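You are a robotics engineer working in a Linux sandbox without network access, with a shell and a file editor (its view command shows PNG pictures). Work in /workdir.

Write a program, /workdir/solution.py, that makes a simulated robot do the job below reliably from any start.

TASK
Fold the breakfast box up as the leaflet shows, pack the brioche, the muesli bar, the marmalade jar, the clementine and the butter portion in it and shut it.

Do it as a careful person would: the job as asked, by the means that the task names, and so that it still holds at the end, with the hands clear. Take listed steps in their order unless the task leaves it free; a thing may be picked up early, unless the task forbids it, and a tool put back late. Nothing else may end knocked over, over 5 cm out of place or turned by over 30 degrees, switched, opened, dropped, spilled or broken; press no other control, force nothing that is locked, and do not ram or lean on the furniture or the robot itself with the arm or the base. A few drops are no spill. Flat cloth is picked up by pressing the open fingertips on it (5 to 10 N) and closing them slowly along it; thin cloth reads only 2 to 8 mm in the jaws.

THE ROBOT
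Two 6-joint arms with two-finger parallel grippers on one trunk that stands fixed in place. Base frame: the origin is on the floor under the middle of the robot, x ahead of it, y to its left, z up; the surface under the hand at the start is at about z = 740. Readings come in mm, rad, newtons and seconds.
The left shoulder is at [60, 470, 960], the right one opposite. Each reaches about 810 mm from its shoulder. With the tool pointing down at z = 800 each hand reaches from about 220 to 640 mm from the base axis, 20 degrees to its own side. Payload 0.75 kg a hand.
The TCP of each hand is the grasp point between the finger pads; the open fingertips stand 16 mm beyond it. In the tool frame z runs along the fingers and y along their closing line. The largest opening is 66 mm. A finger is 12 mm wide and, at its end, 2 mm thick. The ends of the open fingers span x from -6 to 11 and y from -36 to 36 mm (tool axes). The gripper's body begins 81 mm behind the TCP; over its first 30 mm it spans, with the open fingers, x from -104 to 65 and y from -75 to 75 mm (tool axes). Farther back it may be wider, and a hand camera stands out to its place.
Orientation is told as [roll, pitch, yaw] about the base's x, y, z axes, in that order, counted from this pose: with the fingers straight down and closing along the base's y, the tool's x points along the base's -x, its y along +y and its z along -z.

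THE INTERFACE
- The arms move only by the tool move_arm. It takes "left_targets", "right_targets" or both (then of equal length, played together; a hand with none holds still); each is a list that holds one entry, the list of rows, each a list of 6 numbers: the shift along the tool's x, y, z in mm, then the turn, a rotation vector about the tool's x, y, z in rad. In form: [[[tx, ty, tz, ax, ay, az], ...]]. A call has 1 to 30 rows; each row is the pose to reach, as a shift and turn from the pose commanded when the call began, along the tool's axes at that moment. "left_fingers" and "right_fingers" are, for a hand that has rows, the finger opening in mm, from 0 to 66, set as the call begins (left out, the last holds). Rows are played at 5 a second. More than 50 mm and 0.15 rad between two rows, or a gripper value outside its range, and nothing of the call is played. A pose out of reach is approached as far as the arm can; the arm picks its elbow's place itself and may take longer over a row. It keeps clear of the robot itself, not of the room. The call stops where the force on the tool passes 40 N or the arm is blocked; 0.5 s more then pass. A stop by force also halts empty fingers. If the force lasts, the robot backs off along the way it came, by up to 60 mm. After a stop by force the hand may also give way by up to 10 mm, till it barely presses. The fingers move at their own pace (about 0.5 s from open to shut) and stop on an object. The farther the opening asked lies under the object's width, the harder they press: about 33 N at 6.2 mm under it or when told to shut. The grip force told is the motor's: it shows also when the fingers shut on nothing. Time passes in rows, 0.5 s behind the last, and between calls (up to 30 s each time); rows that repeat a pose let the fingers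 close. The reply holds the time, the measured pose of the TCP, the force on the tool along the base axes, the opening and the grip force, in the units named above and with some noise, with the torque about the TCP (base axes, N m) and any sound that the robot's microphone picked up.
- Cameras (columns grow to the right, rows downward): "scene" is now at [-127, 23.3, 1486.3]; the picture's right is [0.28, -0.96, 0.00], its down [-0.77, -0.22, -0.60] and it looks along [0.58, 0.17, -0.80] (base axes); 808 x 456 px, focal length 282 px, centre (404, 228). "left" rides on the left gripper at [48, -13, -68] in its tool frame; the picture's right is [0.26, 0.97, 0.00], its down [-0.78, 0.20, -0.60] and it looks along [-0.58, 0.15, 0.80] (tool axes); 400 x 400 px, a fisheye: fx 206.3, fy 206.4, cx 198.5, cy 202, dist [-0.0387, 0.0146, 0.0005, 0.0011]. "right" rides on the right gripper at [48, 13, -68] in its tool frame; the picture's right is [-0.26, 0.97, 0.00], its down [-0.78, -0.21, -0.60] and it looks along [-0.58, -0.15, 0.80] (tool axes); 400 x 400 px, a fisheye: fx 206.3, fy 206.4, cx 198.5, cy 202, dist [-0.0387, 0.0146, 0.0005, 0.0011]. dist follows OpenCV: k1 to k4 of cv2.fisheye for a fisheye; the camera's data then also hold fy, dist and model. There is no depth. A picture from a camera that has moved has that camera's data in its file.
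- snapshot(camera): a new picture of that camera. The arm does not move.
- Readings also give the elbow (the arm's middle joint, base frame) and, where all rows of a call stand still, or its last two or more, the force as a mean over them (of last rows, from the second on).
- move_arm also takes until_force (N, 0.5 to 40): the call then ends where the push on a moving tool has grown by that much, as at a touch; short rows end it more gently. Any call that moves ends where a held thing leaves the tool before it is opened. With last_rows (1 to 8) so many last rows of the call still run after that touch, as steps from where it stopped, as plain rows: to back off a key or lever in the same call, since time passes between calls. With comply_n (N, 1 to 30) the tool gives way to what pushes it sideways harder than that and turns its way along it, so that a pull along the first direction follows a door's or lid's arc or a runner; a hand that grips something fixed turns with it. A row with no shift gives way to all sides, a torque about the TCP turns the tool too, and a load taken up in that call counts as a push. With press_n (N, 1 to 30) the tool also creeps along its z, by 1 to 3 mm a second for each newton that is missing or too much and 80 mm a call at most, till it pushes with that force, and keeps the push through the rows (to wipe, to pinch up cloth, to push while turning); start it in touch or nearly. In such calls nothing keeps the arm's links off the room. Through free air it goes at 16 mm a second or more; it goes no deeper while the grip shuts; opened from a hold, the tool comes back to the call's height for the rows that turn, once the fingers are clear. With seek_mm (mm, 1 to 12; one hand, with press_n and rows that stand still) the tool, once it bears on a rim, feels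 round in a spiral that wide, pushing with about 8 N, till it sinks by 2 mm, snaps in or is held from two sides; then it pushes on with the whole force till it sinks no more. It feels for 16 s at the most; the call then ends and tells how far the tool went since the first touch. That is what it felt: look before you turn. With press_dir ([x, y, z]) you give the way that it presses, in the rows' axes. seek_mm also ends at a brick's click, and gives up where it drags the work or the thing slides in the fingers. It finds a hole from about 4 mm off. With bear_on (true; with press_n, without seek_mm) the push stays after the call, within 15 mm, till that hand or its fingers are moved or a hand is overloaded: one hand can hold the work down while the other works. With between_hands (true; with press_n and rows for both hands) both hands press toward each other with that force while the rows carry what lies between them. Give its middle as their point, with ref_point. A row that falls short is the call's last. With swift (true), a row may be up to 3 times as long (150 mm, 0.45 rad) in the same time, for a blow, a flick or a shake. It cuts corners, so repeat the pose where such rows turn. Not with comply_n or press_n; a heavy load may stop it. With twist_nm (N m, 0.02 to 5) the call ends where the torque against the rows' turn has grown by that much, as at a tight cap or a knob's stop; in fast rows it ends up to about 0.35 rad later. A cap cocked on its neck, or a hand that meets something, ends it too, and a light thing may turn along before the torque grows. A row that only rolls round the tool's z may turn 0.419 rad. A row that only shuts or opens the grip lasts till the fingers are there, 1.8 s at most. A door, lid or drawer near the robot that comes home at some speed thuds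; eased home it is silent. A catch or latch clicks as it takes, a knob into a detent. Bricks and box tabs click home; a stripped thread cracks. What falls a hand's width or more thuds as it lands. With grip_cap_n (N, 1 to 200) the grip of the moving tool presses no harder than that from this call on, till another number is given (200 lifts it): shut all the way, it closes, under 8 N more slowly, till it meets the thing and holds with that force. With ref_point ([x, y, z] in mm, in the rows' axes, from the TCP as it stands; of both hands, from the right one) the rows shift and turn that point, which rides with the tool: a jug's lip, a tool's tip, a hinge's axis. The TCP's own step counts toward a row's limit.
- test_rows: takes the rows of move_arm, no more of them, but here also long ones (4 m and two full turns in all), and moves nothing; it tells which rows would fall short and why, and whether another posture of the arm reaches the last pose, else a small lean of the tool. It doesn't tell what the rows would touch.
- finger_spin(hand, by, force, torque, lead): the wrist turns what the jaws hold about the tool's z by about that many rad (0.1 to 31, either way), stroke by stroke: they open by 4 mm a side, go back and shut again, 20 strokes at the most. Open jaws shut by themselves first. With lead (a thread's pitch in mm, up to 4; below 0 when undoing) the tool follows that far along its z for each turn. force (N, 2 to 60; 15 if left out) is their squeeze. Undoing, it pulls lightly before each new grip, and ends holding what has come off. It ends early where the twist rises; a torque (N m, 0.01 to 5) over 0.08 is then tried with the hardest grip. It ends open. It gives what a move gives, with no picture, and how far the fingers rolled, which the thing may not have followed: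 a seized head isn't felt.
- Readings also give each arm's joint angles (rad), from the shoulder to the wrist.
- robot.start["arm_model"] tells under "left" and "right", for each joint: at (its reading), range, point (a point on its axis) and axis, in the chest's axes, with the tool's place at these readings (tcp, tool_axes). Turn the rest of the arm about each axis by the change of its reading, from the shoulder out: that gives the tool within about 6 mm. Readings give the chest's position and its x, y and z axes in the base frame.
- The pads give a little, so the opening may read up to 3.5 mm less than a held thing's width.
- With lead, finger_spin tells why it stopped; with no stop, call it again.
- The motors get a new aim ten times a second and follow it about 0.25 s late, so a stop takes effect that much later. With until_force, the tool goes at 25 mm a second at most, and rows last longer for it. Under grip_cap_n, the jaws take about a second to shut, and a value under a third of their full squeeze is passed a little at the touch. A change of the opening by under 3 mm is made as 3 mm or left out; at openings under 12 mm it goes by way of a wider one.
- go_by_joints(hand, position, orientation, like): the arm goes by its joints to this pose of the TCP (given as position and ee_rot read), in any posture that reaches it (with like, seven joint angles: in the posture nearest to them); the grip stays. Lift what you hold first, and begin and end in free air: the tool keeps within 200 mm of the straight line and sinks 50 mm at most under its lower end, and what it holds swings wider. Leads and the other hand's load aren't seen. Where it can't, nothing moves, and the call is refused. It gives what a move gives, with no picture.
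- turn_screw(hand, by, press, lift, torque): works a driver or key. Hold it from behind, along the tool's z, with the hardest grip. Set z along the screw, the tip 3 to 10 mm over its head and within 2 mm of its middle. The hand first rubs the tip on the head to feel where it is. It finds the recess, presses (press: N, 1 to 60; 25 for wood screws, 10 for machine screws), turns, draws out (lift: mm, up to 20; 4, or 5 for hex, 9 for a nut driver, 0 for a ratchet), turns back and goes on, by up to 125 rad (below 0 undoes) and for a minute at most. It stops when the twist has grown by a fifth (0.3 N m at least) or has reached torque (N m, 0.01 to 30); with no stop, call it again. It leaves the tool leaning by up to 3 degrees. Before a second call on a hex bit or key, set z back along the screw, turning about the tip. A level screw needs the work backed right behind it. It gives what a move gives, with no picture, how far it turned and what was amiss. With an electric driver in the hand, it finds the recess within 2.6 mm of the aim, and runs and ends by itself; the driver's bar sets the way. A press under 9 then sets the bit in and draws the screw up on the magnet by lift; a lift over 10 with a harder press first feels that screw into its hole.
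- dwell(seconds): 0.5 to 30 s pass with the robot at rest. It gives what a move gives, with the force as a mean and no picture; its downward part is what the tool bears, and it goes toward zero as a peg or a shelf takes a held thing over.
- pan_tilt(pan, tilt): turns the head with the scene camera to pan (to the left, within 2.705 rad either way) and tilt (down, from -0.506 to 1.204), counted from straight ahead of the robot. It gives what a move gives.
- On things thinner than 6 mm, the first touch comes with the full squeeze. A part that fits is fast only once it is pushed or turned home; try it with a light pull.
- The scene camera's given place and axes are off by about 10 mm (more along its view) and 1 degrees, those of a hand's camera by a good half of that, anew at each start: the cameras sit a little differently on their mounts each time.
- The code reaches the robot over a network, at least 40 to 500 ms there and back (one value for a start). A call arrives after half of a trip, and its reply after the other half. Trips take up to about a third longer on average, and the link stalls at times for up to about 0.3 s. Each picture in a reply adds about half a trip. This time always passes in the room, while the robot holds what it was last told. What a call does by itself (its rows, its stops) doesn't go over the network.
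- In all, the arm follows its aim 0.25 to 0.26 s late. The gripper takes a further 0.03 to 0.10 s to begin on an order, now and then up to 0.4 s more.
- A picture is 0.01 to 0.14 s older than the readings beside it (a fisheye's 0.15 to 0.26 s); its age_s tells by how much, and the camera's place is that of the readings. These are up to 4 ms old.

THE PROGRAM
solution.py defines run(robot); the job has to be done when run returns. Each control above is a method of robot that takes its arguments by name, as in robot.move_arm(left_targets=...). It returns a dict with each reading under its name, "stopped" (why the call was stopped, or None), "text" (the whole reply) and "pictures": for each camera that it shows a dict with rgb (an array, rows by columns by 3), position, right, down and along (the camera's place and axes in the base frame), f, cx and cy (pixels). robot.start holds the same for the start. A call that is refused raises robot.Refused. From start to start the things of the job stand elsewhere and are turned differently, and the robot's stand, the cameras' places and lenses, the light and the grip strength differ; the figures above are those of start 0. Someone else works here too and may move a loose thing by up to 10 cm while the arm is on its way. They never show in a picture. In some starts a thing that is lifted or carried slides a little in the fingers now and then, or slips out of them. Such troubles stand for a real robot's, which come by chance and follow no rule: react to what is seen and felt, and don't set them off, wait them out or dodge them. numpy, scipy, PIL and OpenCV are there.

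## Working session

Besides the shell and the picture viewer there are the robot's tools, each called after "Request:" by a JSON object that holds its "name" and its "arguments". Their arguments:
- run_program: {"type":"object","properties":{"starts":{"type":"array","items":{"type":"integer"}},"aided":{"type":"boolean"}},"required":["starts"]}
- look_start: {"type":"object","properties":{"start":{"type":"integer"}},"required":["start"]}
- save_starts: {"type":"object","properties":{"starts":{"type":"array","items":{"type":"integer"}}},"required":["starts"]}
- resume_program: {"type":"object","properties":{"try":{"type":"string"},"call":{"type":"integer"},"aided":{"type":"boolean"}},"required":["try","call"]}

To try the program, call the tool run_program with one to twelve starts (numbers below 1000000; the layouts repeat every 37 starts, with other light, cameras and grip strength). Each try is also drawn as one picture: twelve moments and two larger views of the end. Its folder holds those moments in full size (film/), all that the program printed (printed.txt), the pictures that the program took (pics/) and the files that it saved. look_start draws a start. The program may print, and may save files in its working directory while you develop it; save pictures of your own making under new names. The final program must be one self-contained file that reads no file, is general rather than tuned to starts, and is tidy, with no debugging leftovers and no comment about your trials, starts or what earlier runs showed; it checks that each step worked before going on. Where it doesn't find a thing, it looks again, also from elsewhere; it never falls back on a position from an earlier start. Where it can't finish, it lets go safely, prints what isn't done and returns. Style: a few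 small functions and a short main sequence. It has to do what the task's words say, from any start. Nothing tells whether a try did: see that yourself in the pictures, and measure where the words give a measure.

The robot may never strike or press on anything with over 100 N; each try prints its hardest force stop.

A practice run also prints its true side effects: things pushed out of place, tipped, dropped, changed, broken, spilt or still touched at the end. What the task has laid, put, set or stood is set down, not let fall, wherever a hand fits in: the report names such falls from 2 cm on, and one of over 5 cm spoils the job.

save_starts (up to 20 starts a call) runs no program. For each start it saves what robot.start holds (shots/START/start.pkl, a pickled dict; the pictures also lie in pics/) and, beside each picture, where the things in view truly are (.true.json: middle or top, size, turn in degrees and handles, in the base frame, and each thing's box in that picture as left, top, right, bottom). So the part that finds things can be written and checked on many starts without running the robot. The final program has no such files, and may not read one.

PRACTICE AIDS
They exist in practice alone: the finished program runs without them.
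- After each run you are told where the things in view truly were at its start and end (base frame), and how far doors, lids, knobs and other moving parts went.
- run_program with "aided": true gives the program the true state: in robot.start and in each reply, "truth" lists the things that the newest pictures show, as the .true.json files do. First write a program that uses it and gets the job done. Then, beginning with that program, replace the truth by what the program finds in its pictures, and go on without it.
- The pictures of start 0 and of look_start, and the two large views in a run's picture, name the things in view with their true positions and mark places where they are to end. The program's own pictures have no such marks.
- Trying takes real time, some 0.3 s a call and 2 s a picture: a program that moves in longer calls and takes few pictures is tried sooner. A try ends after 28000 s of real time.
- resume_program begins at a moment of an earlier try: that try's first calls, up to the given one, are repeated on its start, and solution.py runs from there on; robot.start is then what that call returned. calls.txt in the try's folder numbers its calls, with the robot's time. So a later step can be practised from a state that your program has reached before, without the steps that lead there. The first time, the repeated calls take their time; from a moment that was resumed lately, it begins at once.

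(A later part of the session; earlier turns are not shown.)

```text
start 28: the program ran to its end; ended at 1804 s after 720 calls; force stops 0; side effects: none; picture: runs/119_start28/film.png
truly, at the start (base frame, mm): breakfast box middle [388.0, -158.0, 741.0], turned 161.0 degrees; brioche middle [304.0, 268.0, 757.0], turned -50.0 degrees; breakfast box inside top [387.0, -159.0, 743.0], turned 161.0 degrees; muesli bar middle [440.0, 236.0, 749.0], turned -99.0 degrees; marmalade jar middle [461.0, 119.0, 760.0], turned -98.0 degrees; clementine middle [536.0, 92.0, 759.0], turned -161.0 degrees; butter portion middle [527.0, 223.0, 748.0], turned 130.0 degrees; breakfast box right front ear middle [303.0, 0.0, 741.0], turned to -0.0 degrees (shut 90.0, open 0.0); breakfast box right side middle [264.0, -116.0, 741.0], turned to 0.0 degrees (shut 90.0, open 0.0); breakfast box front wall middle [428.0, -38.0, 741.0], turned to -0.0 degrees (shut 90.0, open 0.0); breakfast box wall top middle [438.0, -8.0, 741.0], turned to -0.0 degrees (shut 90.0, open 0.0); breakfast box inner wall middle [448.0, 22.0, 741.0], turned to -0.0 degrees (shut 90.0, open 0.0); breakfast box right back ear middle [225.0, -232.0, 741.0], turned to 0.0 degrees (shut 90.0, open 0.0); breakfast box back wall middle [348.0, -277.0, 741.0], turned to -0.0 degrees (shut 90.0, open 0.0); breakfast box left front ear middle [550.0, -83.0, 741.0], turned to -0.0 degrees (shut 90.0, open 0.0); breakfast box left side middle [511.0, -199.0, 741.0], turned to 0.0 degrees (shut 90.0, open 0.0)
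truly, at the end (base frame, mm): breakfast box inside top [420.0, -144.0, 743.0], turned 180.0 degrees; breakfast box back wall middle [420.0, -240.0, 771.0], turned to 87.9 degrees (shut 90.0, open 0.0); breakfast box left back ear middle [492.0, -236.0, 771.0], turned to 89.5 degrees (shut 90.0, open 0.0); breakfast box right back ear middle [348.0, -235.0, 771.0], turned to 89.5 degrees (shut 90.0, open 0.0); breakfast box lid middle [420.0, -149.0, 797.0], turned to 93.5 degrees (shut 90.0, open 0.0); name card middle [406.0, 637.0, 766.0], turned -89.0 degrees; name card middle [358.0, 636.0, 766.0], turned -89.0 degrees; card holder middle [382.0, 636.0, 748.0], turned -89.0 degrees; breakfast box left lid wing middle [518.0, -146.0, 774.0], turned to 88.4 degrees (shut 90.0, open 0.0); breakfast box right lid wing middle [322.0, -146.0, 774.0], turned to 88.3 degrees (shut 90.0, open 0.0); breakfast box left side middle [522.0, -142.0, 771.0], turned to 89.6 degrees (shut 90.0, open 0.0); hopper lid middle [522.0, 656.0, 756.0], turned -89.0 degrees; breakfast box right side middle [318.0, -142.0, 771.0], turned to 89.6 degrees (shut 90.0, open 0.0)
truly, parts that move: breakfast box right front ear turns from 90 (shut) to 0 (open) degrees: -0 at the start, -27.3 to 149.4 on the way, 89.6 at the end; breakfast box right side turns from 90 (shut) to 0 (open) degrees: 0 at the start, -0.2 to 147.3 on the way, 89.6 at the end; breakfast box front wall turns from 90 (shut) to 0 (open) degrees: -0 at the start, -2.2 to 91.4 on the way, 89.6 at the end; breakfast box wall top turns from 90 (shut) to 0 (open) degrees: -0 at the start, -0.1 to 92.7 on the way, 79.7 at the end; breakfast box inner wall turns from 90 (shut) to 0 (open) degrees: -0 at the start, -0 to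 118.2 on the way, 99.5 at the end; breakfast box right back ear turns from 90 (shut) to 0 (open) degrees: 0 at the start, -26.7 to 149.5 on the way, 89.5 at the end; breakfast box back wall turns from 90 (shut) to 0 (open) degrees: -0 at the start, -2.5 to 90.4 on the way, 87.9 at the end; breakfast box left front ear turns from 90 (shut) to 0 (open) degrees: -0 at the start, -21.6 to 147.3 on the way, 89.6 at the end

start 29: the program ran to its end; ended at 1498 s after 544 calls; force stops 1, the hardest at 40 N; side effects: none; picture: runs/119_start29/film.png
truly, at the start (base frame, mm): breakfast box middle [432.0, -232.0, 741.0], turned 171.0 degrees; brioche middle [317.0, 50.0, 757.0], turned -101.0 degrees; breakfast box inside top [432.0, -234.0, 743.0], turned 171.0 degrees; muesli bar middle [415.0, 135.0, 749.0], turned 89.0 degrees; marmalade jar middle [489.0, 151.0, 760.0], turned 106.0 degrees; clementine middle [597.0, 176.0, 759.0], turned -37.0 degrees; butter portion middle [271.0, 152.0, 748.0], turned -176.0 degrees; breakfast box front wall middle [451.0, -107.0, 741.0], turned to -0.0 degrees (shut 90.0, open 0.0); breakfast box right side middle [303.0, -212.0, 741.0], turned to 0.0 degrees (shut 90.0, open 0.0); breakfast box right front ear middle [322.0, -91.0, 741.0], turned to -0.0 degrees (shut 90.0, open 0.0); breakfast box wall top middle [456.0, -75.0, 741.0], turned to -0.0 degrees (shut 90.0, open 0.0); breakfast box inner wall middle [461.0, -44.0, 741.0], turned to -0.0 degrees (shut 90.0, open 0.0); breakfast box right back ear middle [285.0, -333.0, 741.0], turned to 0.0 degrees (shut 90.0, open 0.0); breakfast box back wall middle [413.0, -356.0, 741.0], turned to -0.0 degrees (shut 90.0, open 0.0); breakfast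 box left side middle [562.0, -252.0, 741.0], turned to 0.0 degrees (shut 90.0, open 0.0); breakfast box left front ear middle [580.0, -130.0, 741.0], turned to -0.0 degrees (shut 90.0, open 0.0)
truly, at the end (base frame, mm): breakfast box middle [447.0, -168.0, 741.0], turned 150.0 degrees; brioche middle [284.0, 34.0, 757.0], turned -90.0 degrees; breakfast box inside top [446.0, -170.0, 743.0], turned 150.0 degrees; muesli bar middle [415.0, 135.0, 749.0], turned 89.0 degrees; marmalade jar middle [277.0, 259.0, 760.0], turned -164.0 degrees; clementine middle [597.0, 176.0, 759.0], turned -37.0 degrees; butter portion middle [271.0, 152.0, 748.0], turned -176.0 degrees; breakfast box left lid wing middle [424.0, -443.0, 762.0], turned to 0.6 degrees (shut 90.0, open 0.0); breakfast box left back ear middle [461.0, -287.0, 771.0], turned to 86.4 degrees (shut 90.0, open 0.0); breakfast box lid middle [323.0, -379.0, 761.0], turned to -2.4 degrees (shut 90.0, open 0.0); breakfast box lid flap middle [264.0, -478.0, 775.0], turned to 0.2 degrees (shut 90.0, open 0.0); name card middle [370.0, 572.0, 766.0], turned -87.0 degrees; name card middle [322.0, 569.0, 766.0], turned -87.0 degrees; breakfast box back wall middle [383.0, -276.0, 746.0], turned to 9.1 degrees (shut 90.0, open 0.0); card holder middle [346.0, 570.0, 748.0], turned -87.0 degrees; breakfast box right back ear middle [336.0, -214.0, 771.0], turned to 86.1 degrees (shut 90.0, open 0.0)
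truly, parts that move: breakfast box front wall turns from 90 (shut) to 0 (open) degrees: -0 at the start, -2.8 to 90.9 on the way, 89.7 at the end; breakfast box right side turns from 90 (shut) to 0 (open) degrees: 0 at the start, 0 to 146.4 on the way, 89.5 at the end; breakfast box right front ear turns from 90 (shut) to 0 (open) degrees: -0 at the start, -25.3 to 149.4 on the way, 89.6 at the end; breakfast box wall top turns from 90 (shut) to 0 (open) degrees: -0 at the start, -0.1 to 92.5 on the way, 77.1 at the end; breakfast box inner wall turns from 90 (shut) to 0 (open) degrees: -0 at the start, -0 to 116.8 on the way, 102 at the end; breakfast box right back ear turns from 90 (shut) to 0 (open) degrees: 0 at the start, -24 to 149 on the way, 86.1 at the end; breakfast box back wall turns from 90 (shut) to 0 (open) degrees: -0 at the start, -1.6 to 90.4 on the way, 9.1 at the end; breakfast box left side turns from 90 (shut) to 0 (open) degrees: 0 at the start, -0.1 to 145.7 on the way, 89.5 at the end

start 30: the program ran to its end; ended at 1740 s after 692 calls; force stops 0; side effects: none; picture: runs/119_start30/film.png
truly, at the start (base frame, mm): breakfast box middle [364.0, -286.0, 741.0], turned 152.0 degrees; brioche middle [318.0, 40.0, 757.0], turned 83.0 degrees; breakfast box inside top [363.0, -288.0, 743.0], turned 152.0 degrees; muesli bar middle [444.0, 91.0, 749.0], turned 109.0 degrees; marmalade jar middle [627.0, 123.0, 760.0], turned -54.0 degrees; clementine middle [531.0, -10.0, 759.0], turned -69.0 degrees; butter portion middle [407.0, -8.0, 748.0], turned -161.0 degrees; breakfast box left side middle [479.0, -347.0, 741.0], turned to 0.0 degrees (shut 90.0, open 0.0); breakfast box left back ear middle [422.0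, -456.0, 741.0], turned to 0.0 degrees (shut 90.0, open 0.0); breakfast box left front ear middle [536.0, -239.0, 741.0], turned to -0.0 degrees (shut 90.0, open 0.0); breakfast box back wall middle [305.0, -397.0, 741.0], turned to -0.0 degrees (shut 90.0, open 0.0); paddle wheel middle [404.0, 679.0, 760.0], turned -96.0 degrees; breakfast box front wall middle [423.0, -175.0, 741.0], turned to -0.0 degrees (shut 90.0, open 0.0); cereal chute middle [503.0, 669.0, 782.0], turned -96.0 degrees; breakfast box wall top middle [438.0, -146.0, 741.0], turned to -0.0 degrees (shut 90.0, open 0.0); name card middle [418.0, 506.0, 766.0], turned -96.0 degrees
truly, at the end (base frame, mm): breakfast box inside top [420.0, -193.0, 743.0], turned 179.0 degrees; name card middle [418.0, 506.0, 766.0], turned -96.0 degrees; name card middle [465.0, 502.0, 766.0], turned -96.0 degrees; breakfast box back wall middle [418.0, -289.0, 771.0], turned to 87.9 degrees (shut 90.0, open 0.0); breakfast box left back ear middle [491.0, -286.0, 771.0], turned to 89.5 degrees (shut 90.0, open 0.0); breakfast box right back ear middle [346.0, -283.0, 771.0], turned to 89.5 degrees (shut 90.0, open 0.0); card holder middle [442.0, 504.0, 748.0], turned -96.0 degrees; breakfast box lid middle [420.0, -198.0, 796.0], turned to 94.1 degrees (shut 90.0, open 0.0); hopper lid middle [583.0, 507.0, 756.0], turned -96.0 degrees; breakfast box left lid wing middle [518.0, -197.0, 773.0], turned to 88.3 degrees (shut 90.0, open 0.0); breakfast box right lid wing middle [322.0, -194.0, 773.0], turned to 88.3 degrees (shut 90.0, open 0.0); breakfast box left side middle [522.0, -193.0, 771.0], turned to 89.6 degrees (shut 90.0, open 0.0); breakfast box right side middle [318.0, -189.0, 771.0], turned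 to 89.6 degrees (shut 90.0, open 0.0); cereal chute middle [503.0, 669.0, 782.0], turned -96.0 degrees; cereal hopper middle [610.0, 638.0, 789.0], turned -96.0 degrees; paddle wheel middle [404.0, 679.0, 760.0], turned -96.0 degrees
truly, parts that move: breakfast box left side turns from 90 (shut) to 0 (open) degrees: 0 at the start, -0.1 to 146.4 on the way, 89.6 at the end; breakfast box left back ear turns from 90 (shut) to 0 (open) degrees: 0 at the start, -25.3 to 148.4 on the way, 89.5 at the end; breakfast box left front ear turns from 90 (shut) to 0 (open) degrees: -0 at the start, -23.6 to 147.8 on the way, 89.6 at the end; breakfast box back wall turns from 90 (shut) to 0 (open) degrees: -0 at the start, -1.7 to 88.1 on the way, 87.9 at the end; breakfast box front wall turns from 90 (shut) to 0 (open) degrees: -0 at the start, -1.9 to 91.6 on the way, 89.6 at the end; breakfast box wall top turns from 90 (shut) to 0 (open) degrees: -0 at the start, -0.3 to 92.9 on the way, 79.5 at the end; breakfast box left lid wing turns from 90 (shut) to 0 (open) degrees: 0 at the start, 0 to 148.1 on the way, 88.3 at the end; breakfast box lid turns from 90 (shut) to 0 (open) degrees: 0 at the start, -10.5 to 94.1 on the way, 94.1 at the end

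start 31: the program ran to its end; ended at 1439 s after 535 calls; force stops 0; side effects: none; picture: runs/119_start31/film.png
truly, at the start (base frame, mm): breakfast box middle [419.0, -119.0, 741.0], turned -162.0 degrees; brioche middle [455.0, 224.0, 757.0], turned -90.0 degrees; breakfast box inside top [419.0, -120.0, 743.0], turned -162.0 degrees; muesli bar middle [647.0, 191.0, 749.0], turned -177.0 degrees; marmalade jar middle [519.0, 369.0, 760.0], turned 130.0 degrees; clementine middle [317.0, 364.0, 759.0], turned 117.0 degrees; butter portion middle [259.0, 217.0, 748.0], turned 110.0 degrees; breakfast box front wall middle [380.0, 1.0, 741.0], turned to -0.0 degrees (shut 90.0, open 0.0); breakfast box wall top middle [370.0, 32.0, 741.0], turned to -0.0 degrees (shut 90.0, open 0.0); breakfast box inner wall middle [361.0, 62.0, 741.0], turned to -0.0 degrees (shut 90.0, open 0.0); breakfast box right front ear middle [257.0, -42.0, 741.0], turned to -0.0 degrees (shut 90.0, open 0.0); breakfast box right side middle [294.0, -159.0, 741.0], turned to 0.0 degrees (shut 90.0, open 0.0); breakfast box left front ear middle [505.0, 38.0, 741.0], turned to -0.0 degrees (shut 90.0, open 0.0); breakfast box left side middle [543.0, -79.0, 741.0], turned to 0.0 degrees (shut 90.0, open 0.0); breakfast box back wall middle [457.0, -239.0, 741.0], turned to -0.0 degrees (shut 90.0, open 0.0); breakfast box right back ear middle [332.0, -275.0, 741.0], turned to 0.0 degrees (shut 90.0, open 0.0)
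truly, at the end (base frame, mm): breakfast box middle [440.0, -148.0, 741.0], turned 150.0 degrees; brioche middle [455.0, 224.0, 757.0], turned -90.0 degrees; breakfast box inside top [439.0, -150.0, 743.0], turned 150.0 degrees; muesli bar middle [647.0, 191.0, 749.0], turned -177.0 degrees; marmalade jar middle [519.0, 369.0, 760.0], turned 130.0 degrees; clementine middle [317.0, 364.0, 759.0], turned 117.0 degrees; butter portion middle [259.0, 217.0, 748.0], turned 110.0 degrees; breakfast box left lid wing middle [422.0, -424.0, 761.0], turned to 1.1 degrees (shut 90.0, open 0.0); breakfast box lid middle [320.0, -361.0, 760.0], turned to -2.3 degrees (shut 90.0, open 0.0); breakfast box left back ear middle [457.0, -266.0, 771.0], turned to 86.9 degrees (shut 90.0, open 0.0); breakfast box lid flap middle [263.0, -462.0, 772.0], turned to 0.3 degrees (shut 90.0, open 0.0); breakfast box back wall middle [379.0, -257.0, 746.0], turned to 8.5 degrees (shut 90.0, open 0.0); breakfast box left side middle [529.0, -198.0, 771.0], turned to 89.6 degrees (shut 90.0, open 0.0); breakfast box right back ear middle [331.0, -195.0, 771.0], turned to 86.2 degrees (shut 90.0, open 0.0); breakfast box right lid wing middle [213.0, -305.0, 761.0], turned to 0.7 degrees (shut 90.0, open 0.0); name card middle [385.0, 703.0, 766.0], turned -87.0 degrees
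truly, parts that move: breakfast box front wall turns from 90 (shut) to 0 (open) degrees: -0 at the start, -2 to 90.9 on the way, 89.7 at the end; breakfast box wall top turns from 90 (shut) to 0 (open) degrees: -0 at the start, -0.4 to 93.9 on the way, 76.6 at the end; breakfast box inner wall turns from 90 (shut) to 0 (open) degrees: -0 at the start, -0.4 to 119.1 on the way, 102.5 at the end; breakfast box right front ear turns from 90 (shut) to 0 (open) degrees: -0 at the start, -19.6 to 149.8 on the way, 89.6 at the end; breakfast box right side turns from 90 (shut) to 0 (open) degrees: 0 at the start, -0.1 to 144.8 on the way, 89.6 at the end; breakfast box left front ear turns from 90 (shut) to 0 (open) degrees: -0 at the start, -20.9 to 149.2 on the way, 89.6 at the end; breakfast box left side turns from 90 (shut) to 0 (open) degrees: 0 at the start, -0.4 to 145.3 on the way, 89.6 at the end; breakfast box back wall turns from 90 (shut) to 0 (open) degrees: -0 at the start, -1 to 90.5 on the way, 8.5 at the end

start 32: the program ran to its end; ended at 1498 s after 605 calls; force stops 0; side effects: none; picture: runs/119_start32/film.png
truly, at the start (base frame, mm): breakfast box middle [416.0, -218.0, 741.0], turned 155.0 degrees; brioche middle [309.0, 101.0, 757.0], turned 174.0 degrees; breakfast box inside top [415.0, -220.0, 743.0], turned 155.0 degrees; muesli bar middle [481.0, 190.0, 749.0], turned -75.0 degrees; marmalade jar middle [630.0, 215.0, 760.0], turned -121.0 degrees; clementine middle [588.0, 85.0, 759.0], turned 148.0 degrees; butter portion middle [279.0, 12.0, 748.0], turned 169.0 degrees; breakfast box right front ear middle [349.0, -52.0, 741.0], turned to -0.0 degrees (shut 90.0, open 0.0); breakfast box right side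 middle [298.0, -163.0, 741.0], turned to 0.0 degrees (shut 90.0, open 0.0); breakfast box front wall middle [469.0, -104.0, 741.0], turned to -0.0 degrees (shut 90.0, open 0.0); breakfast box wall top middle [482.0, -75.0, 741.0], turned to -0.0 degrees (shut 90.0, open 0.0); breakfast box inner wall middle [496.0, -46.0, 741.0], turned to -0.0 degrees (shut 90.0, open 0.0); breakfast box right back ear middle [246.0, -275.0, 741.0], turned to 0.0 degrees (shut 90.0, open 0.0); breakfast box back wall middle [363.0, -332.0, 741.0], turned to -0.0 degrees (shut 90.0, open 0.0); breakfast box left front ear middle [586.0, -162.0, 741.0], turned to -0.0 degrees (shut 90.0, open 0.0); breakfast box left side middle [535.0, -273.0, 741.0], turned to 0.0 degrees (shut 90.0, open 0.0)
truly, at the end (base frame, mm): breakfast box inside top [424.0, -184.0, 743.0], turned -179.0 degrees; breakfast box back wall middle [425.0, -280.0, 771.0], turned to 87.8 degrees (shut 90.0, open 0.0); breakfast box right back ear middle [353.0, -276.0, 771.0], turned to 89.5 degrees (shut 90.0, open 0.0); breakfast box left back ear middle [497.0, -275.0, 771.0], turned to 89.5 degrees (shut 90.0, open 0.0); name card middle [372.0, 559.0, 766.0], turned -84.0 degrees; name card middle [325.0, 554.0, 766.0], turned -84.0 degrees; breakfast box lid middle [424.0, -189.0, 801.0], turned to 91.5 degrees (shut 90.0, open 0.0); card holder middle [348.0, 557.0, 748.0], turned -84.0 degrees; hopper lid middle [486.0, 587.0, 756.0], turned -84.0 degrees; breakfast box right lid wing middle [327.0, -187.0, 778.0], turned to 89.2 degrees (shut 90.0, open 0.0); breakfast box left lid wing middle [522.0, -184.0, 778.0], turned to 88.2 degrees (shut 90.0, open 0.0); breakfast box right side middle [322.0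, -183.0, 771.0], turned to 89.6 degrees (shut 90.0, open 0.0); breakfast box left side middle [526.0, -181.0, 771.0], turned to 89.5 degrees (shut 90.0, open 0.0); cereal hopper middle [488.0, 721.0, 789.0], turned -84.0 degrees; breakfast box wall top middle [423.0, -89.0, 800.0], turned to 82.0 degrees (shut 90.0, open 0.0); cereal chute middle [376.0, 730.0, 782.0], turned -84.0 degrees
truly, parts that move: breakfast box right front ear turns from 90 (shut) to 0 (open) degrees: -0 at the start, -22.5 to 149.6 on the way, 89.6 at the end; breakfast box right side turns from 90 (shut) to 0 (open) degrees: 0 at the start, 0 to 145.5 on the way, 89.6 at the end; breakfast box front wall turns from 90 (shut) to 0 (open) degrees: -0 at the start, -3.4 to 91.8 on the way, 89.6 at the end; breakfast box wall top turns from 90 (shut) to 0 (open) degrees: -0 at the start, -0.1 to 93.4 on the way, 82 at the end; breakfast box inner wall turns from 90 (shut) to 0 (open) degrees: -0 at the start, -0 to 124.2 on the way, 97.2 at the end; breakfast box right back ear turns from 90 (shut) to 0 (open) degrees: 0 at the start, -21.4 to 149.5 on the way, 89.5 at the end; breakfast box back wall turns from 90 (shut) to 0 (open) degrees: -0 at the start, -1.4 to 88.8 on the way, 87.8 at the end; breakfast box left front ear turns from 90 (shut) to 0 (open) degrees: -0 at the start, -17.3 to 147.2 on the way, 89.6 at the end

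start 33: the program ran to its end; ended at 1677 s after 676 calls; force stops 0; side effects: none; picture: runs/119_start33/film.png
truly, at the start (base frame, mm): breakfast box middle [360.0, -122.0, 741.0], turned -173.0 degrees; brioche middle [311.0, 176.0, 757.0], turned 73.0 degrees; breakfast box inside top [360.0, -124.0, 743.0], turned -173.0 degrees; muesli bar middle [549.0, 118.0, 749.0], turned 4.0 degrees; marmalade jar middle [570.0, 228.0, 760.0], turned -117.0 degrees; clementine middle [396.0, 250.0, 759.0], turned -3.0 degrees; butter portion middle [497.0, 183.0, 748.0], turned -64.0 degrees; breakfast box right front ear middle [216.0, -16.0, 741.0], turned to -0.0 degrees (shut 90.0, open 0.0); breakfast box right side middle [231.0, -138.0, 741.0], turned to 0.0 degrees (shut 90.0, open 0.0); breakfast box front wall middle [345.0, 2.0, 741.0], turned to -0.0 degrees (shut 90.0, open 0.0); breakfast box wall top middle [342.0, 35.0, 741.0], turned to -0.0 degrees (shut 90.0, open 0.0); breakfast box inner wall middle [338.0, 66.0, 741.0], turned to -0.0 degrees (shut 90.0, open 0.0); breakfast box right back ear middle [245.0, -260.0, 741.0], turned to 0.0 degrees (shut 90.0, open 0.0); breakfast box back wall middle [375.0, -247.0, 741.0], turned to -0.0 degrees (shut 90.0, open 0.0); breakfast box left front ear middle [475.0, 15.0, 741.0], turned to -0.0 degrees (shut 90.0, open 0.0); breakfast box left side middle [490.0, -107.0, 741.0], turned to 0.0 degrees (shut 90.0, open 0.0)
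truly, at the end (base frame, mm): breakfast box inside top [404.0, -144.0, 743.0], turned 180.0 degrees; breakfast box back wall middle [404.0, -239.0, 771.0], turned to 89.8 degrees (shut 90.0, open 0.0); breakfast box left back ear middle [476.0, -236.0, 771.0], turned to 90.8 degrees (shut 90.0, open 0.0); breakfast box right back ear middle [332.0, -236.0, 770.0], turned to 89.6 degrees (shut 90.0, open 0.0); breakfast box lid middle [404.0, -148.0, 796.0], turned to 92.2 degrees (shut 90.0, open 0.0); name card middle [335.0, 654.0, 766.0], turned -85.0 degrees; breakfast box left lid wing middle [502.0, -146.0, 773.0], turned to 88.2 degrees (shut 90.0, open 0.0); name card middle [287.0, 650.0, 766.0], turned -85.0 degrees; breakfast box left side middle [506.0, -143.0, 771.0], turned to 89.5 degrees (shut 90.0, open 0.0); card holder middle [311.0, 652.0, 748.0], turned -85.0 degrees; breakfast box right lid wing middle [307.0, -144.0, 773.0], turned to 88.3 degrees (shut 90.0, open 0.0); hopper lid middle [449.0, 681.0, 756.0], turned -85.0 degrees; breakfast box right side middle [303.0, -142.0, 771.0], turned to 90.5 degrees (shut 90.0, open 0.0); leaflet middle [731.0, -217.0, 873.0], turned -99.0 degrees
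truly, parts that move: breakfast box right front ear turns from 90 (shut) to 0 (open) degrees: -0 at the start, -21.7 to 149.8 on the way, 89.6 at the end; breakfast box right side turns from 90 (shut) to 0 (open) degrees: 0 at the start, -0.6 to 145.6 on the way, 90.5 at the end; breakfast box front wall turns from 90 (shut) to 0 (open) degrees: -0 at the start, -1.9 to 91.1 on the way, 89.6 at the end; breakfast box wall top turns from 90 (shut) to 0 (open) degrees: -0 at the start, -0.3 to 93.9 on the way, 81.2 at the end; breakfast box inner wall turns from 90 (shut) to 0 (open) degrees: -0 at the start, -0.4 to 119.4 on the way, 98 at the end; breakfast box right back ear turns from 90 (shut) to 0 (open) degrees: 0 at the start, -23.4 to 150.4 on the way, 89.6 at the end; breakfast box back wall turns from 90 (shut) to 0 (open) degrees: -0 at the start, -0.7 to 89.8 on the way, 89.8 at the end; breakfast box left front ear turns from 90 (shut) to 0 (open) degrees: -0 at the start, -21.7 to 148.5 on the way, 89.6 at the end

start 34: the program ran to its end; ended at 1673 s after 700 calls; force stops 0; side effects: none; picture: runs/119_start34/film.png
truly, at the start (base frame, mm): breakfast box middle [371.0, -163.0, 741.0], turned -165.0 degrees; brioche middle [568.0, 87.0, 757.0], turned -48.0 degrees; breakfast box inside top [372.0, -165.0, 743.0], turned -165.0 degrees; muesli bar middle [575.0, 221.0, 749.0], turned -150.0 degrees; marmalade jar middle [357.0, 248.0, 760.0], turned -96.0 degrees; clementine middle [537.0, 323.0, 759.0], turned -110.0 degrees; butter portion middle [310.0, 177.0, 748.0], turned -179.0 degrees; breakfast box right front ear middle [214.0, -79.0, 741.0], turned to -0.0 degrees (shut 90.0, open 0.0); breakfast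 box front wall middle [339.0, -42.0, 741.0], turned to -0.0 degrees (shut 90.0, open 0.0); breakfast box wall top middle [331.0, -11.0, 741.0], turned to -0.0 degrees (shut 90.0, open 0.0); breakfast box inner wall middle [322.0, 20.0, 741.0], turned to -0.0 degrees (shut 90.0, open 0.0); breakfast box right side middle [245.0, -197.0, 741.0], turned to 0.0 degrees (shut 90.0, open 0.0); breakfast box left front ear middle [466.0, -11.0, 741.0], turned to -0.0 degrees (shut 90.0, open 0.0); breakfast box left side middle [498.0, -130.0, 741.0], turned to 0.0 degrees (shut 90.0, open 0.0); breakfast box right back ear middle [277.0, -316.0, 741.0], turned to 0.0 degrees (shut 90.0, open 0.0); breakfast box back wall middle [404.0, -285.0, 741.0], turned to -0.0 degrees (shut 90.0, open 0.0)
truly, at the end (base frame, mm): brioche middle [423.0, -229.0, 760.0], turned -174.0 degrees; breakfast box inside top [434.0, -171.0, 743.0], turned -173.0 degrees; breakfast box back wall middle [446.0, -266.0, 771.0], turned to 87.8 degrees (shut 90.0, open 0.0); breakfast box right back ear middle [374.0, -271.0, 771.0], turned to 89.5 degrees (shut 90.0, open 0.0); breakfast box left back ear middle [517.0, -253.0, 771.0], turned to 89.5 degrees (shut 90.0, open 0.0); breakfast box lid middle [435.0, -176.0, 799.0], turned to 92.3 degrees (shut 90.0, open 0.0); name card middle [371.0, 624.0, 766.0], turned -86.0 degrees; name card middle [323.0, 621.0, 766.0], turned -86.0 degrees; breakfast box right lid wing middle [338.0, -185.0, 776.0], turned to 88.8 degrees (shut 90.0, open 0.0); breakfast box right side middle [333.0, -182.0, 771.0], turned to 89.5 degrees (shut 90.0, open 0.0); card holder middle [347.0, 622.0, 748.0], turned -86.0 degrees; breakfast box left lid wing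 middle [531.0, -161.0, 776.0], turned to 88.2 degrees (shut 90.0, open 0.0); hopper lid middle [485.0, 648.0, 756.0], turned -86.0 degrees; breakfast box left side middle [535.0, -157.0, 771.0], turned to 89.5 degrees (shut 90.0, open 0.0); breakfast box wall top middle [422.0, -77.0, 800.0], turned to 81.4 degrees (shut 90.0, open 0.0)
truly, parts that move: breakfast box right front ear turns from 90 (shut) to 0 (open) degrees: -0 at the start, -16.7 to 149.4 on the way, 89.6 at the end; breakfast box front wall turns from 90 (shut) to 0 (open) degrees: -0 at the start, -2.7 to 90.8 on the way, 89.6 at the end; breakfast box wall top turns from 90 (shut) to 0 (open) degrees: -0 at the start, -0.9 to 93.1 on the way, 81.4 at the end; breakfast box inner wall turns from 90 (shut) to 0 (open) degrees: -0 at the start, -0.7 to 120.6 on the way, 97.8 at the end; breakfast box right side turns from 90 (shut) to 0 (open) degrees: 0 at the start, -0.4 to 143.7 on the way, 89.5 at the end; breakfast box left front ear turns from 90 (shut) to 0 (open) degrees: -0 at the start, -21.8 to 149.5 on the way, 89.6 at the end; breakfast box left side turns from 90 (shut) to 0 (open) degrees: 0 at the start, -0.6 to 145.7 on the way, 89.5 at the end; breakfast box right back ear turns from 90 (shut) to 0 (open) degrees: 0 at the start, -18.9 to 149.4 on the way, 89.5 at the end

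start 35: the program ran to its end; ended at 1778 s after 690 calls; force stops 0; side effects: none; picture: runs/119_start35/film.png
truly, at the start (base frame, mm): breakfast box middle [432.0, -177.0, 741.0], turned -164.0 degrees; brioche middle [327.0, 107.0, 757.0], turned 86.0 degrees; breakfast box inside top [433.0, -178.0, 743.0], turned -164.0 degrees; muesli bar middle [444.0, 116.0, 749.0], turned 12.0 degrees; marmalade jar middle [604.0, 47.0, 760.0], turned 10.0 degrees; clementine middle [466.0, 262.0, 759.0], turned 22.0 degrees; butter portion middle [243.0, 132.0, 748.0], turned -105.0 degrees; breakfast box right front ear middle [274.0, -94.0, 741.0], turned to -0.0 degrees (shut 90.0, open 0.0); breakfast box front wall middle [399.0, -56.0, 741.0], turned to -0.0 degrees (shut 90.0, open 0.0); breakfast box wall top middle [390.0, -24.0, 741.0], turned to -0.0 degrees (shut 90.0, open 0.0); breakfast box inner wall middle [381.0, 6.0, 741.0], turned to -0.0 degrees (shut 90.0, open 0.0); breakfast box right side middle [306.0, -212.0, 741.0], turned to 0.0 degrees (shut 90.0, open 0.0); breakfast box left front ear middle [525.0, -24.0, 741.0], turned to -0.0 degrees (shut 90.0, open 0.0); breakfast box left side middle [558.0, -142.0, 741.0], turned to 0.0 degrees (shut 90.0, open 0.0); breakfast box right back ear middle [340.0, -330.0, 741.0], turned to 0.0 degrees (shut 90.0, open 0.0); breakfast box back wall middle [466.0, -298.0, 741.0], turned to -0.0 degrees (shut 90.0, open 0.0)
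truly, at the end (base frame, mm): breakfast box middle [407.0, -146.0, 741.0], turned -173.0 degrees; brioche middle [396.0, -209.0, 760.0], turned -173.0 degrees; breakfast box inside top [407.0, -147.0, 743.0], turned -173.0 degrees; muesli bar middle [398.0, -148.0, 752.0], turned -174.0 degrees; marmalade jar middle [442.0, -93.0, 763.0], turned -131.0 degrees; clementine middle [359.0, -99.0, 762.0], turned 179.0 degrees; butter portion middle [478.0, -178.0, 751.0], turned 96.0 degrees; breakfast box back wall middle [418.0, -243.0, 771.0], turned to 87.7 degrees (shut 90.0, open 0.0); breakfast box right back ear middle [346.0, -247.0, 771.0], turned to 89.5 degrees (shut 90.0, open 0.0); breakfast box left back ear middle [489.0, -230.0, 771.0], turned to 89.5 degrees (shut 90.0, open 0.0); name card middle [347.0, 610.0, 766.0], turned -85.0 degrees; breakfast box lid middle [407.0, -153.0, 801.0], turned to 91.1 degrees (shut 90.0, open 0.0); name card middle [300.0, 606.0, 766.0], turned -85.0 degrees; card holder middle [324.0, 608.0, 748.0], turned -85.0 degrees; hopper lid middle [462.0, 637.0, 756.0], turned -85.0 degrees; breakfast box right lid wing middle [311.0, -160.0, 778.0], turned to 90.1 degrees (shut 90.0, open 0.0)
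truly, parts that move: breakfast box right front ear turns from 90 (shut) to 0 (open) degrees: -0 at the start, -22.5 to 150.1 on the way, 89.6 at the end; breakfast box front wall turns from 90 (shut) to 0 (open) degrees: -0 at the start, -5 to 90.5 on the way, 89.5 at the end; breakfast box wall top turns from 90 (shut) to 0 (open) degrees: -0 at the start, -5.1 to 94.3 on the way, 86 at the end; breakfast box inner wall turns from 90 (shut) to 0 (open) degrees: -0 at the start, -4.7 to 110.1 on the way, 93.3 at the end; breakfast box right side turns from 90 (shut) to 0 (open) degrees: 0 at the start, 0 to 145.4 on the way, 89.7 at the end; breakfast box left front ear turns from 90 (shut) to 0 (open) degrees: -0 at the start, -20 to 149.7 on the way, 89.6 at the end; breakfast box left side turns from 90 (shut) to 0 (open) degrees: 0 at the start, -0.4 to 145.1 on the way, 89.7 at the end; breakfast box right back ear turns from 90 (shut) to 0 (open) degrees: 0 at the start, -21.4 to 149.5 on the way, 89.5 at the end

start 36: the program ran to its end; ended at 1629 s after 615 calls; force stops 2, the hardest at 43 N; side effects: none; picture: runs/119_start36/film.png
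truly, at the start (base frame, mm): breakfast box middle [425.0, -339.0, 741.0], turned 177.0 degrees; brioche middle [343.0, -73.0, 757.0], turned 143.0 degrees; breakfast box inside top [425.0, -340.0, 743.0], turned 177.0 degrees; muesli bar middle [612.0, -90.0, 749.0], turned -174.0 degrees; marmalade jar middle [545.0, 87.0, 760.0], turned 75.0 degrees; clementine middle [475.0, -1.0, 759.0], turned -134.0 degrees; butter portion middle [685.0, -175.0, 748.0], turned 64.0 degrees; paddle wheel middle [411.0, 570.0, 760.0], turned -93.0 degrees; cereal chute middle [510.0, 564.0, 782.0], turned -93.0 degrees; crumb pan middle [365.0, 788.0, 749.0], turned -93.0 degrees; name card middle [432.0, 398.0, 766.0], turned -93.0 degrees; cereal hopper middle [619.0, 538.0, 789.0], turned -93.0 degrees; name card middle [480.0, 396.0, 766.0], turned -93.0 degrees; card holder middle [456.0, 397.0, 748.0], turned -93.0 degrees; breakfast box front wall middle [432.0, -213.0, 741.0], turned to -0.0 degrees (shut 90.0, open 0.0); breakfast box right side middle [295.0, -332.0, 741.0], turned to 0.0 degrees (shut 90.0, open 0.0)
truly, at the end (base frame, mm): breakfast box middle [443.0, -154.0, 741.0], turned 151.0 degrees; brioche middle [355.0, 141.0, 757.0], turned 0.0 degrees; breakfast box inside top [442.0, -156.0, 743.0], turned 151.0 degrees; muesli bar middle [365.0, 62.0, 749.0], turned -150.0 degrees; marmalade jar middle [299.0, 79.0, 760.0], turned -105.0 degrees; clementine middle [299.0, -21.0, 759.0], turned 106.0 degrees; butter portion middle [685.0, -175.0, 748.0], turned 64.0 degrees; name card middle [432.0, 398.0, 766.0], turned -93.0 degrees; name card middle [480.0, 396.0, 766.0], turned -93.0 degrees; breakfast box left lid wing middle [425.0, -430.0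, 762.0], turned to 1.2 degrees (shut 90.0, open 0.0); card holder middle [456.0, 397.0, 748.0], turned -93.0 degrees; breakfast box lid middle [323.0, -368.0, 761.0], turned to -2.3 degrees (shut 90.0, open 0.0); breakfast box left back ear middle [459.0, -273.0, 771.0], turned to 85.8 degrees (shut 90.0, open 0.0); cereal chute middle [510.0, 564.0, 782.0], turned -93.0 degrees; breakfast box lid flap middle [266.0, -468.0, 774.0], turned to 0.2 degrees (shut 90.0, open 0.0); paddle wheel middle [411.0, 570.0, 760.0], turned -93.0 degrees
truly, parts that move: breakfast box front wall turns from 90 (shut) to 0 (open) degrees: -0 at the start, -4.2 to 90.8 on the way, 89.8 at the end; breakfast box right side turns from 90 (shut) to 0 (open) degrees: 0 at the start, -0.1 to 146.3 on the way, 89.1 at the end; breakfast box back wall turns from 90 (shut) to 0 (open) degrees: -0 at the start, -0.9 to 90.5 on the way, 90.5 at the end; breakfast box left back ear turns from 90 (shut) to 0 (open) degrees: 0 at the start, -25.2 to 148.7 on the way, 85.8 at the end; breakfast box right back ear turns from 90 (shut) to 0 (open) degrees: 0 at the start, -25.1 to 149.6 on the way, 86.2 at the end; breakfast box left side turns from 90 (shut) to 0 (open) degrees: 0 at the start, -0.7 to 146.4 on the way, 89.1 at the end; breakfast box lid turns from 90 (shut) to 0 (open) degrees: 0 at the start, -3 to 1.7 on the way, -2.3 at the end; breakfast box left lid wing turns from 90 (shut) to 0 (open) degrees: 0 at the start, 0 to 1.4 on the way, 1.2 at the end
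```

```bash
cd /workdir; ./brief 119 120 5 | cut -c1-200; ./sec 119_start31 raise_back end 140 | head -12; ./sec 119_start27 fold_front end 150 | head -24
```

```text
10:53:36
#### runs/119_start18 raise_sid:36 flatten:96 flatten:197 fold_ears:243 fold_fron:307 raise_bac:396 
  look 141 ERR [-0.3  1.6 -0.2] {'far front ear': (-5, -9)}
  look 161 ERR [ 0.1 -0.5 -0.4] {'far front ear': (-5, -9)}
  look 168 ERR [-1.6  0.4 -0.2] {'far front ear': (-5, -9)}
  look 173 ERR [-1.   0.3 -0.2] {'far front ear': (-5, -9)}
  look 183 ERR [-0.9  0.4 -0. ] {'far front ear': (-5, -9)}
#### runs/119_start27 raise_sid:36 flatten:99 flatten:210 fold_ears:257 fold_fron:322 raise_bac:361 
  look 157 ERR [ 0.5  1.4 -0. ] {'far front ear': (-5, -9)}
  look 163 ERR [-0.2  1.7  0.1] {'far front ear': (-5, -9)}
  look 170 ERR [-1.   1.   0.1] {'far front ear': (-5, -9)}
  look 175 ERR [-0.6 -0.6 -0. ] {'far front ear': (-5, -9)}
  look 185 ERR [ 0.2  0.1 -0.3] {'far front ear': (-5, -9)}
#### runs/119_start28 raise_sid:36 flatten:77 flatten:175 fold_ears:222 fold_fron:287 raise_bac:378 fold_lid_:393 pack:484 shut_lid:686 end:720 
  look 128 ERR [-1.8 -4.1 -0.4] {}
  look 135 ERR [-1.4 -6.3 -0.3] {}
  look 140 ERR [ 0.1  0.9 -0.2] {'far': (80, 84)}
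  look 150 ERR [ 0.1  1.7 -0.2] {'far': (80, 84)}
  look 175 ERR [-0.5 -2.8 -0. ] {'near': (23, 28), 'near front ear': (5, 20)}
#### runs/119_start29 raise_sid:36 flatten:91 flatten:168 fold_ears:226 fold_fron:304 raise_bac:405 
  look 91 ERR [-0.5  1.3  0.1] {'near': (25, 28)}
  look 123 ERR [0.2 0.3 0.1] {'near front ear': (6, 9)}
  look 128 ERR [-0.2  1.1  0.1] {'near front ear': (6, 9)}
  look 138 ERR [ 0.4  0.8 -0.1] {'near back ear': (-5, -10)}
  look 144 ERR [-0.6 -0.9  0.1] {'near back ear': (-5, -10)}
#### runs/119_start30 raise_sid:36 flatten:66 flatten:165 fold_ears:213 fold_fron:304 raise_bac:420 fold_lid_:435 pack:548 shut_lid:672 end:692 
  look 124 ERR [ 0.5  2.3 -0. ] {'far front ear': (-5, -9)}
  look 130 ERR [-0.2  0.5 -0.1] {'far front ear': (-5, -9)}
  look 137 ERR [-0.5 -0.6 -0.2] {'far front ear': (-5, -9)}
  look 142 ERR [-0.6  1.6 -0.2] {'far front ear': (-5, -9)}
  look 152 ERR [-0.3  3.8 -0. ] {'far front ear': (-5, -9)}
#### runs/119_start31 raise_sid:36 flatten:97 flatten:195 fold_ears:253 fold_fron:317 raise_bac:396 
  look 97 ERR [ 1.  -0.3 -0. ] {'near': (23, 28)}
  look 116 ERR [ 0.9 -1.9  0. ] {'near': (32, 37)}
  look 120 ERR [ 1.8 -0.7 -0.1] {'near': (33, 37)}
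  look 129 ERR [ 1.6 -0.8 -0. ] {'near': (47, 51)}
  look 182 ERR [ 0.8 -3.   0.1] {}
#### runs/119_start32 raise_sid:36 flatten:65 flatten:163 fold_ears:210 fold_fron:275 raise_bac:354 fold_lid_:369 pack:447 shut_lid:584 end:605 
  look 116 ERR [-1.4 -3.1 -0.1] {}
  look 123 ERR [-1.8 -5.1 -0.3] {}
  look 163 ERR [-0.4  0.  -0.1] {'near': (23, 27)}
  look 182 ERR [ 1.3  1.2 -0.1] {'near': (34, 38)}
  look 216 ERR [ 1.5  3.1 -0.4] {}
#### runs/119_start33 raise_sid:36 flatten:97 flatten:196 fold_ears:241 fold_fron:305 raise_bac:384 fold_lid_:399 pack:490 shut_lid:644 end:676 
  look 72 ERR [-1.  -0.9  0.1] {'near back ear': (21, 26)}
  look 77 ERR [-0.9  0.5 -0.1] {'near back ear': (21, 26)}
  look 84 ERR [-1.5  1.8 -0. ] {'near back ear': (21, 24)}
  look 89 ERR [-1.   1.5 -0.1] {'near back ear': (21, 24)}
  look 97 ERR [-0.8  1.8 -0. ] {'near': (23, 27)}
#### runs/119_start34 raise_sid:36 flatten:86 flatten:209 fold_ears:254 fold_fron:329 raise_bac:422 fold_lid_:437 pack:528 shut_lid:679 end:700 
  look 86 ERR [ 0.6 -0.1 -0.1] {'near': (21, 27), 'near back ear': (32, 26)}
  look 106 ERR [ 0.8 -2.7 -0.2] {'near': (32, 38)}
  look 110 ERR [ 2.2 -3.7 -0.3] {'near': (33, 38)}
  look 119 ERR [ 1.7 -3.9 -0.2] {'near': (43, 48)}
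  look 123 ERR [ 2.1 -2.5 -0.3] {'near': (44, 48)}
#### runs/119_start35 raise_sid:36 flatten:77 flatten:189 fold_ears:247 fold_fron:313 raise_bac:404 fold_lid_:419 pack:512 shut_lid:670 end:690 
  look 97 ERR [ 0.5 -0.6 -0.1] {'near': (33, 38)}
  look 101 ERR [ 1.2 -0.8 -0.2] {'near': (34, 38)}
  look 110 ERR [ 1.6 -0.   0. ] {'near': (44, 48)}
  look 114 ERR [ 1.9 -0.7 -0.1] {'near': (45, 48)}
  look 137 ERR [ 1.   0.4 -0.3] {'near back ear': (-5, -8)}
#### runs/119_start36 raise_sid:36 flatten:90 flatten:191 fold_ears:238 fold_fron:344 raise_bac:476 
  look 135 ERR [ 1.1  2.7 -0.2] {'far front ear': (-5, -9)}
  look 141 ERR [ 0.9  0.6 -0.2] {'far front ear': (-5, -9)}
  look 148 ERR [ 0.9  0.4 -0.3] {'far front ear': (-5, -9)}
  !! stopped in row 13 (right hand): the force on the tool passed its limit at 43 N (the readings are from after the sto
  look 177 ERR [ 0.  -1.4  0.2] {'near back ear': (24, 27)}
#### runs/119_start7 raise_sid:36 flatten:77 flatten:175 fold_ears:220 fold_fron:284 raise_bac:384 fold_lid_:399 pack:501 shut_lid:700 end:719 
  look 96 ERR [ 0.5 -2.1  0. ] {'near': (33, 38)}
  look 123 ERR [ 0.2 -0.2  0. ] {'near front ear': (-5, -8)}
  look 129 ERR [-0.2  2.6  0.2] {'near front ear': (-5, -8)}
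  look 136 ERR [0.6 1.7 0.2] {'near front ear': (-5, -8)}
  look 193 ERR [ 0.8  1.1 -0. ] {'near front ear': (-5, -8)}
== raise_back 396 t=981
  food 397 mues S 0.33 [-2.9 -3.8 -5.2]
frame [ 446. -164.  -28.] foot 2.7 [1.2, 1.7] 1s
  look 402 box[447, -164] -28 
tipped e[ 2 -2  2] F[ 0 -1 20] o9 box[395, -258, 838] -28 t89 back=89 farBE=90 
  look 411 box[445, -162] -28 top=89 inner=91 farBE=87 
  food 412 mues S 0.34 [-2.9 -2.4 -2.9]
frame [ 444. -161.  -28.] foot 2.7 [1.1, 1.7] 1s
  look 416 box[445, -162] -28 
tipped e[ 4 -1  2] F[ 2 -1 20] o8 box[397, -252, 838] -28 t90 inner=93 farBE=90 
  look 425 box[444, -160] -28 top=86 farBE=87 
  food 426 mues S 0.33 [-2.9 -3.8 -5.2]
== fold_front 322 t=722
frame [ 440. -160.  -21.] foot 1.2 [1.7, 0.9, 1.0, 2.6, 3.3] 1s
  look 328 box[410, -279] 0 farFE=85 nearBE=85 
  look 335 box[438, -159] -20 far=82 
frame [ 439. -162.  -20.] foot 1.2 [1.6, 0.9, 1.1, 2.7, 3.2] 1s
  look 340 box[438, -159] -20 
0 out [-2. 95.] in [-2. 95.] o0 e [-7.  5. -4.] F [-0.5 -0.8 -1.1] box [-7. 18.] f0 i0 fnan fFE85 n64 nFE86
62 out [ 9. 34.] in [-49.  56.] o62 e [  1.   9. -17.] F [1.4 1.6 2.5] box [-9. 20.] f0 i0 fnan fFE85 n63 nFE86
50 out [ 5. 23.] in [-45.  30.] o50 e [  6.   9. -19.] F [2.1 2.9 8.5] box [-9. 20.] f0 i0 fnan fFE85 n63 nFE87
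40 out [ 2. 19.] in [-38.  18.] o40 e [  5.   6. -16.] F [0.7 0.8 0.8] box [-9. 20.] f0 i0 fnan fFE85 n62 nFE87
28 out [-3. 18.] in [-30.  16.] o28 e [  3.   5. -12.] F [1.  1.5 1.3] box [-9. 20.] f0 i0 fnan fFE85 n58 nFE95
full out [-2. 16.] in [-3. 16.] o2 e [15. -2. -8.] F [-2.2 -0.3  0.2] box [-3. 28.] f0 i0 fnan fFE85 n55 nFE90
full out [-2. 17.] in [-3. 17.] o2 e [ 3.  2. -7.] F [1.  1.8 1.3] box [-5. 24.] f0 i0 fnan fFE85 n55 nFE89
full out [-2. 17.] in [-4. 17.] o2 e [ 3.  2. -7.] F [1.  1.8 1.2] box [-5. 24.] f0 i0 fnan fFE85 n55 nFE89
full out [-2. 17.] in [-3. 17.] o2 e [ 3.  2. -7.] F [1.  1.8 1.1] box [-5. 23.] f0 i0 fnan fFE85 n55 nFE89
== raise_back 361 t=809
frame [ 443. -161.  -22.] foot 2.0 [1.3, 2.0] 1s
  look 367 box[461, -163] -20 near=68  ERR [ 0.5 -0.4 -0.2] {'near': (88, 68), 'far front ear': (90, 85), 'near front ear': (90, 87), 'front': (90, 0)
no card e[ 1 -1 -2] F[-1 -2  1] o0 box[461, -163] -20 
  look 373 box[461, -163] -20  ERR [-0.4 -0.2 -0.4] {'near': (88, 68), 'far front ear': (90, 85), 'near front ear': (90, 87), 'front': (90, 0)}
  look 377 box[461, -163] -20  ERR [-1.  -0.2 -0.4] {'near': (88, 68), 'far front ear': (90, 85), 'near front ear': (90, 87), 'front': (90, 0)}
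no card e[ 1  1 -1] F[3 2 2] o0 box[461, -163] -20 
  look 383 box[461, -163] -20  ERR [-0.8 -0.1 -0.4] {'near': (88, 68), 'far front ear': (90, 85), 'near front ear': (90, 87), 'front': (90, 0)}
  look 387 box[461, -163] -20  ERR [-1.3 -0.3 -0.2] {'near': (88, 68), 'far front ear': (90, 85), 'near front ear': (90, 87), 'front': (90, 0)}
```

```bash
cd /workdir; sed -n 338,352p runs/119_start27/calls.txt | tr '\n' ';'; ls runs/119_start27/film; head -3 runs/119_start27/log.txt; for n in 7 28 30 32 33 34 35 36 18 29 31; do echo $n $(./sec 119_start$n fold_front raise_back 150 | grep -E '^(frame|0 out)' | tail -2); done; grep -h -E 'ROCK|poor|Trouble' runs/119_*/log.txt | sort | uniq -c
```

```text
338 756.7 s dwell;339 756.8 s snapshot;340 757.0 s snapshot;341 759.0 s move_arm;342 760.0 s move_arm;343 761.6 s move_arm;344 766.8 s move_arm;345 768.4 s move_arm;346 770.4 s move_arm;347 777.1 s move_arm;348 782.5 s move_arm;349 785.1 s move_arm;350 787.1 s move_arm;351 789.0 s move_arm;352 791.4 s move_arm;00_0s.png
01_134s.png
02_333s.png
03_472s.png
04_655s.png
05_757s.png
06_836s.png
07_873s.png
08_912s.png
09_929s.png
10_948s.png
11_962s.png
cal [ 2.1 -3.3 -0.2] [  4.  -2.  -2.   9. -23.   1.] [ 13.   7.  -7. -59.   5. -23.] [ 691.1 -278.9   15.3] [ 271.8 -812.7    2.7]
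== raise_sides 36 t=54
frame [ 425. -240.  -29.] foot 1.2 [1.3, 3.3] 0s
7 frame [ 440. -160. -21.] foot 1.2 [1.7, 0.9, 1.0, 2.6, 3.2] 1s 0 out [15. 96.] in [15. 96.] o0 e [ 1. -0. -3.] F [-2.4 -0.9 -1.1] box [0. 2.] f78 t7 i6 fnan fFE87 n86 nFE88
28 frame [ 441. -159. -20.] foot 0.9 [1.6, 0.9, 0.8, 2.6, 3.5] 1s 0 out [16. 97.] in [16. 97.] o0 e [ 1. -2. -2.] F [-3.2 -1.8 -2.5] box [1. 2.] f76 t6 i6 fnan fFE87 n86 nFE88
30 frame [ 453. -180. -21.] foot 1.5 [1.1, 1.0, 1.0, 2.7, 3.9] 1s 0 out [17. 95.] in [17. 95.] o0 e [ 2. -0. -4.] F [-1.8 -0. 3.1] box [1. 2.] f77 t7 i6 fnan fFE86 n86 nFE88
32 frame [ 442. -159. -21.] foot 1.0 [1.8, 0.9, 0.7, 2.5, 3.2] 1s 0 out [21. 96.] in [21. 96.] o0 e [ 3. -1. -3.] F [-3.1 -1.1 -4.7] box [4. 1.] f73 t6 i5 fnan fFE85 n86 nFE87
33 frame [ 454. -180. -21.] foot 1.3 [1.0, 0.9, 1.0, 2.7, 3.7] 1s 0 out [15. 96.] in [15. 96.] o0 e [ 1. -2. -3.] F [-2.3 -0.7 -2.3] box [1. 3.] f77 t7 i6 fnan fFE87 n86 nFE88
34 frame [ 439. -180. -21.] foot 2.1 [1.3, 0.8, 1.5, 2.9, 2.9] 1s 0 out [16. 98.] in [16. 98.] o0 e [ 2. -2. -1.] F [-2.1 -0. -2.1] box [0. 2.] f77 t7 i6 fnan fFE87 n86 nFE88
35 frame [ 426. -142. 6.] foot 0.9 [0.7, 0.8, 1.0, 3.3, 2.3] 1s 0 out [20. 99.] in [20. 99.] o0 e [ 1. -1. -0.] F [-2.3 -0.2 -3. ] box [6. 4.] f75 t7 i6 fnan fFE87 n87 nFE88
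36 frame [ 441. -161. -28.] foot 1.0 [1.0, 0.9, 1.1, 2.3, 3.6] 1s 0 out [16. 98.] in [16. 98.] o0 e [ 2. -1. -1.] F [-1.6 0.5 0.8] box [1. 6.] f78 t7 i6 fnan fFE87 n86 nFE88
18 frame [ 439. -161. -21.] foot 0.9 [1.7, 0.9, 1.0, 2.6, 3.1] 1s 0 out [15. 97.] in [15. 97.] o0 e [ 2. -0. -2.] F [-2.8 -1.4 0.2] box [ 0. -1.] f78 t7 i6 fnan fFE88 n86 nFE88
29 frame [ 440. -163. -28.] foot 1.0 [0.9, 0.9, 1.2, 2.4, 3.5] 1s 0 out [16. 97.] in [16. 97.] o0 e [ 1. -0. -2.] F [-1.6 -0. 1.1] box [2. 5.] f77 t7 i6 fnan fFE87 n86 nFE88
31 frame [ 439. -161. -28.] foot 1.6 [1.0, 0.9, 1.2, 2.5, 3.5] 1s 0 out [20. 96.] in [20. 96.] o0 e [ 4. -2. -3.] F [-2.9 -1.4 -2.2] box [3. 3.] f76 t7 i6 fnan fFE87 n85 nFE88
     12 Trouble: the back wall doesn't come up
      3 Trouble: the fingers find no card
```

```bash
cd /workdir; cat > dev/e58.py <<'E'
def run(robot):
    print(robot.start['text'][:900])
    for c in ('scene', 'right', 'left'): r = robot.snapshot(camera=c)
E
./mk dev/e58.py
```

```text
(no output)
```

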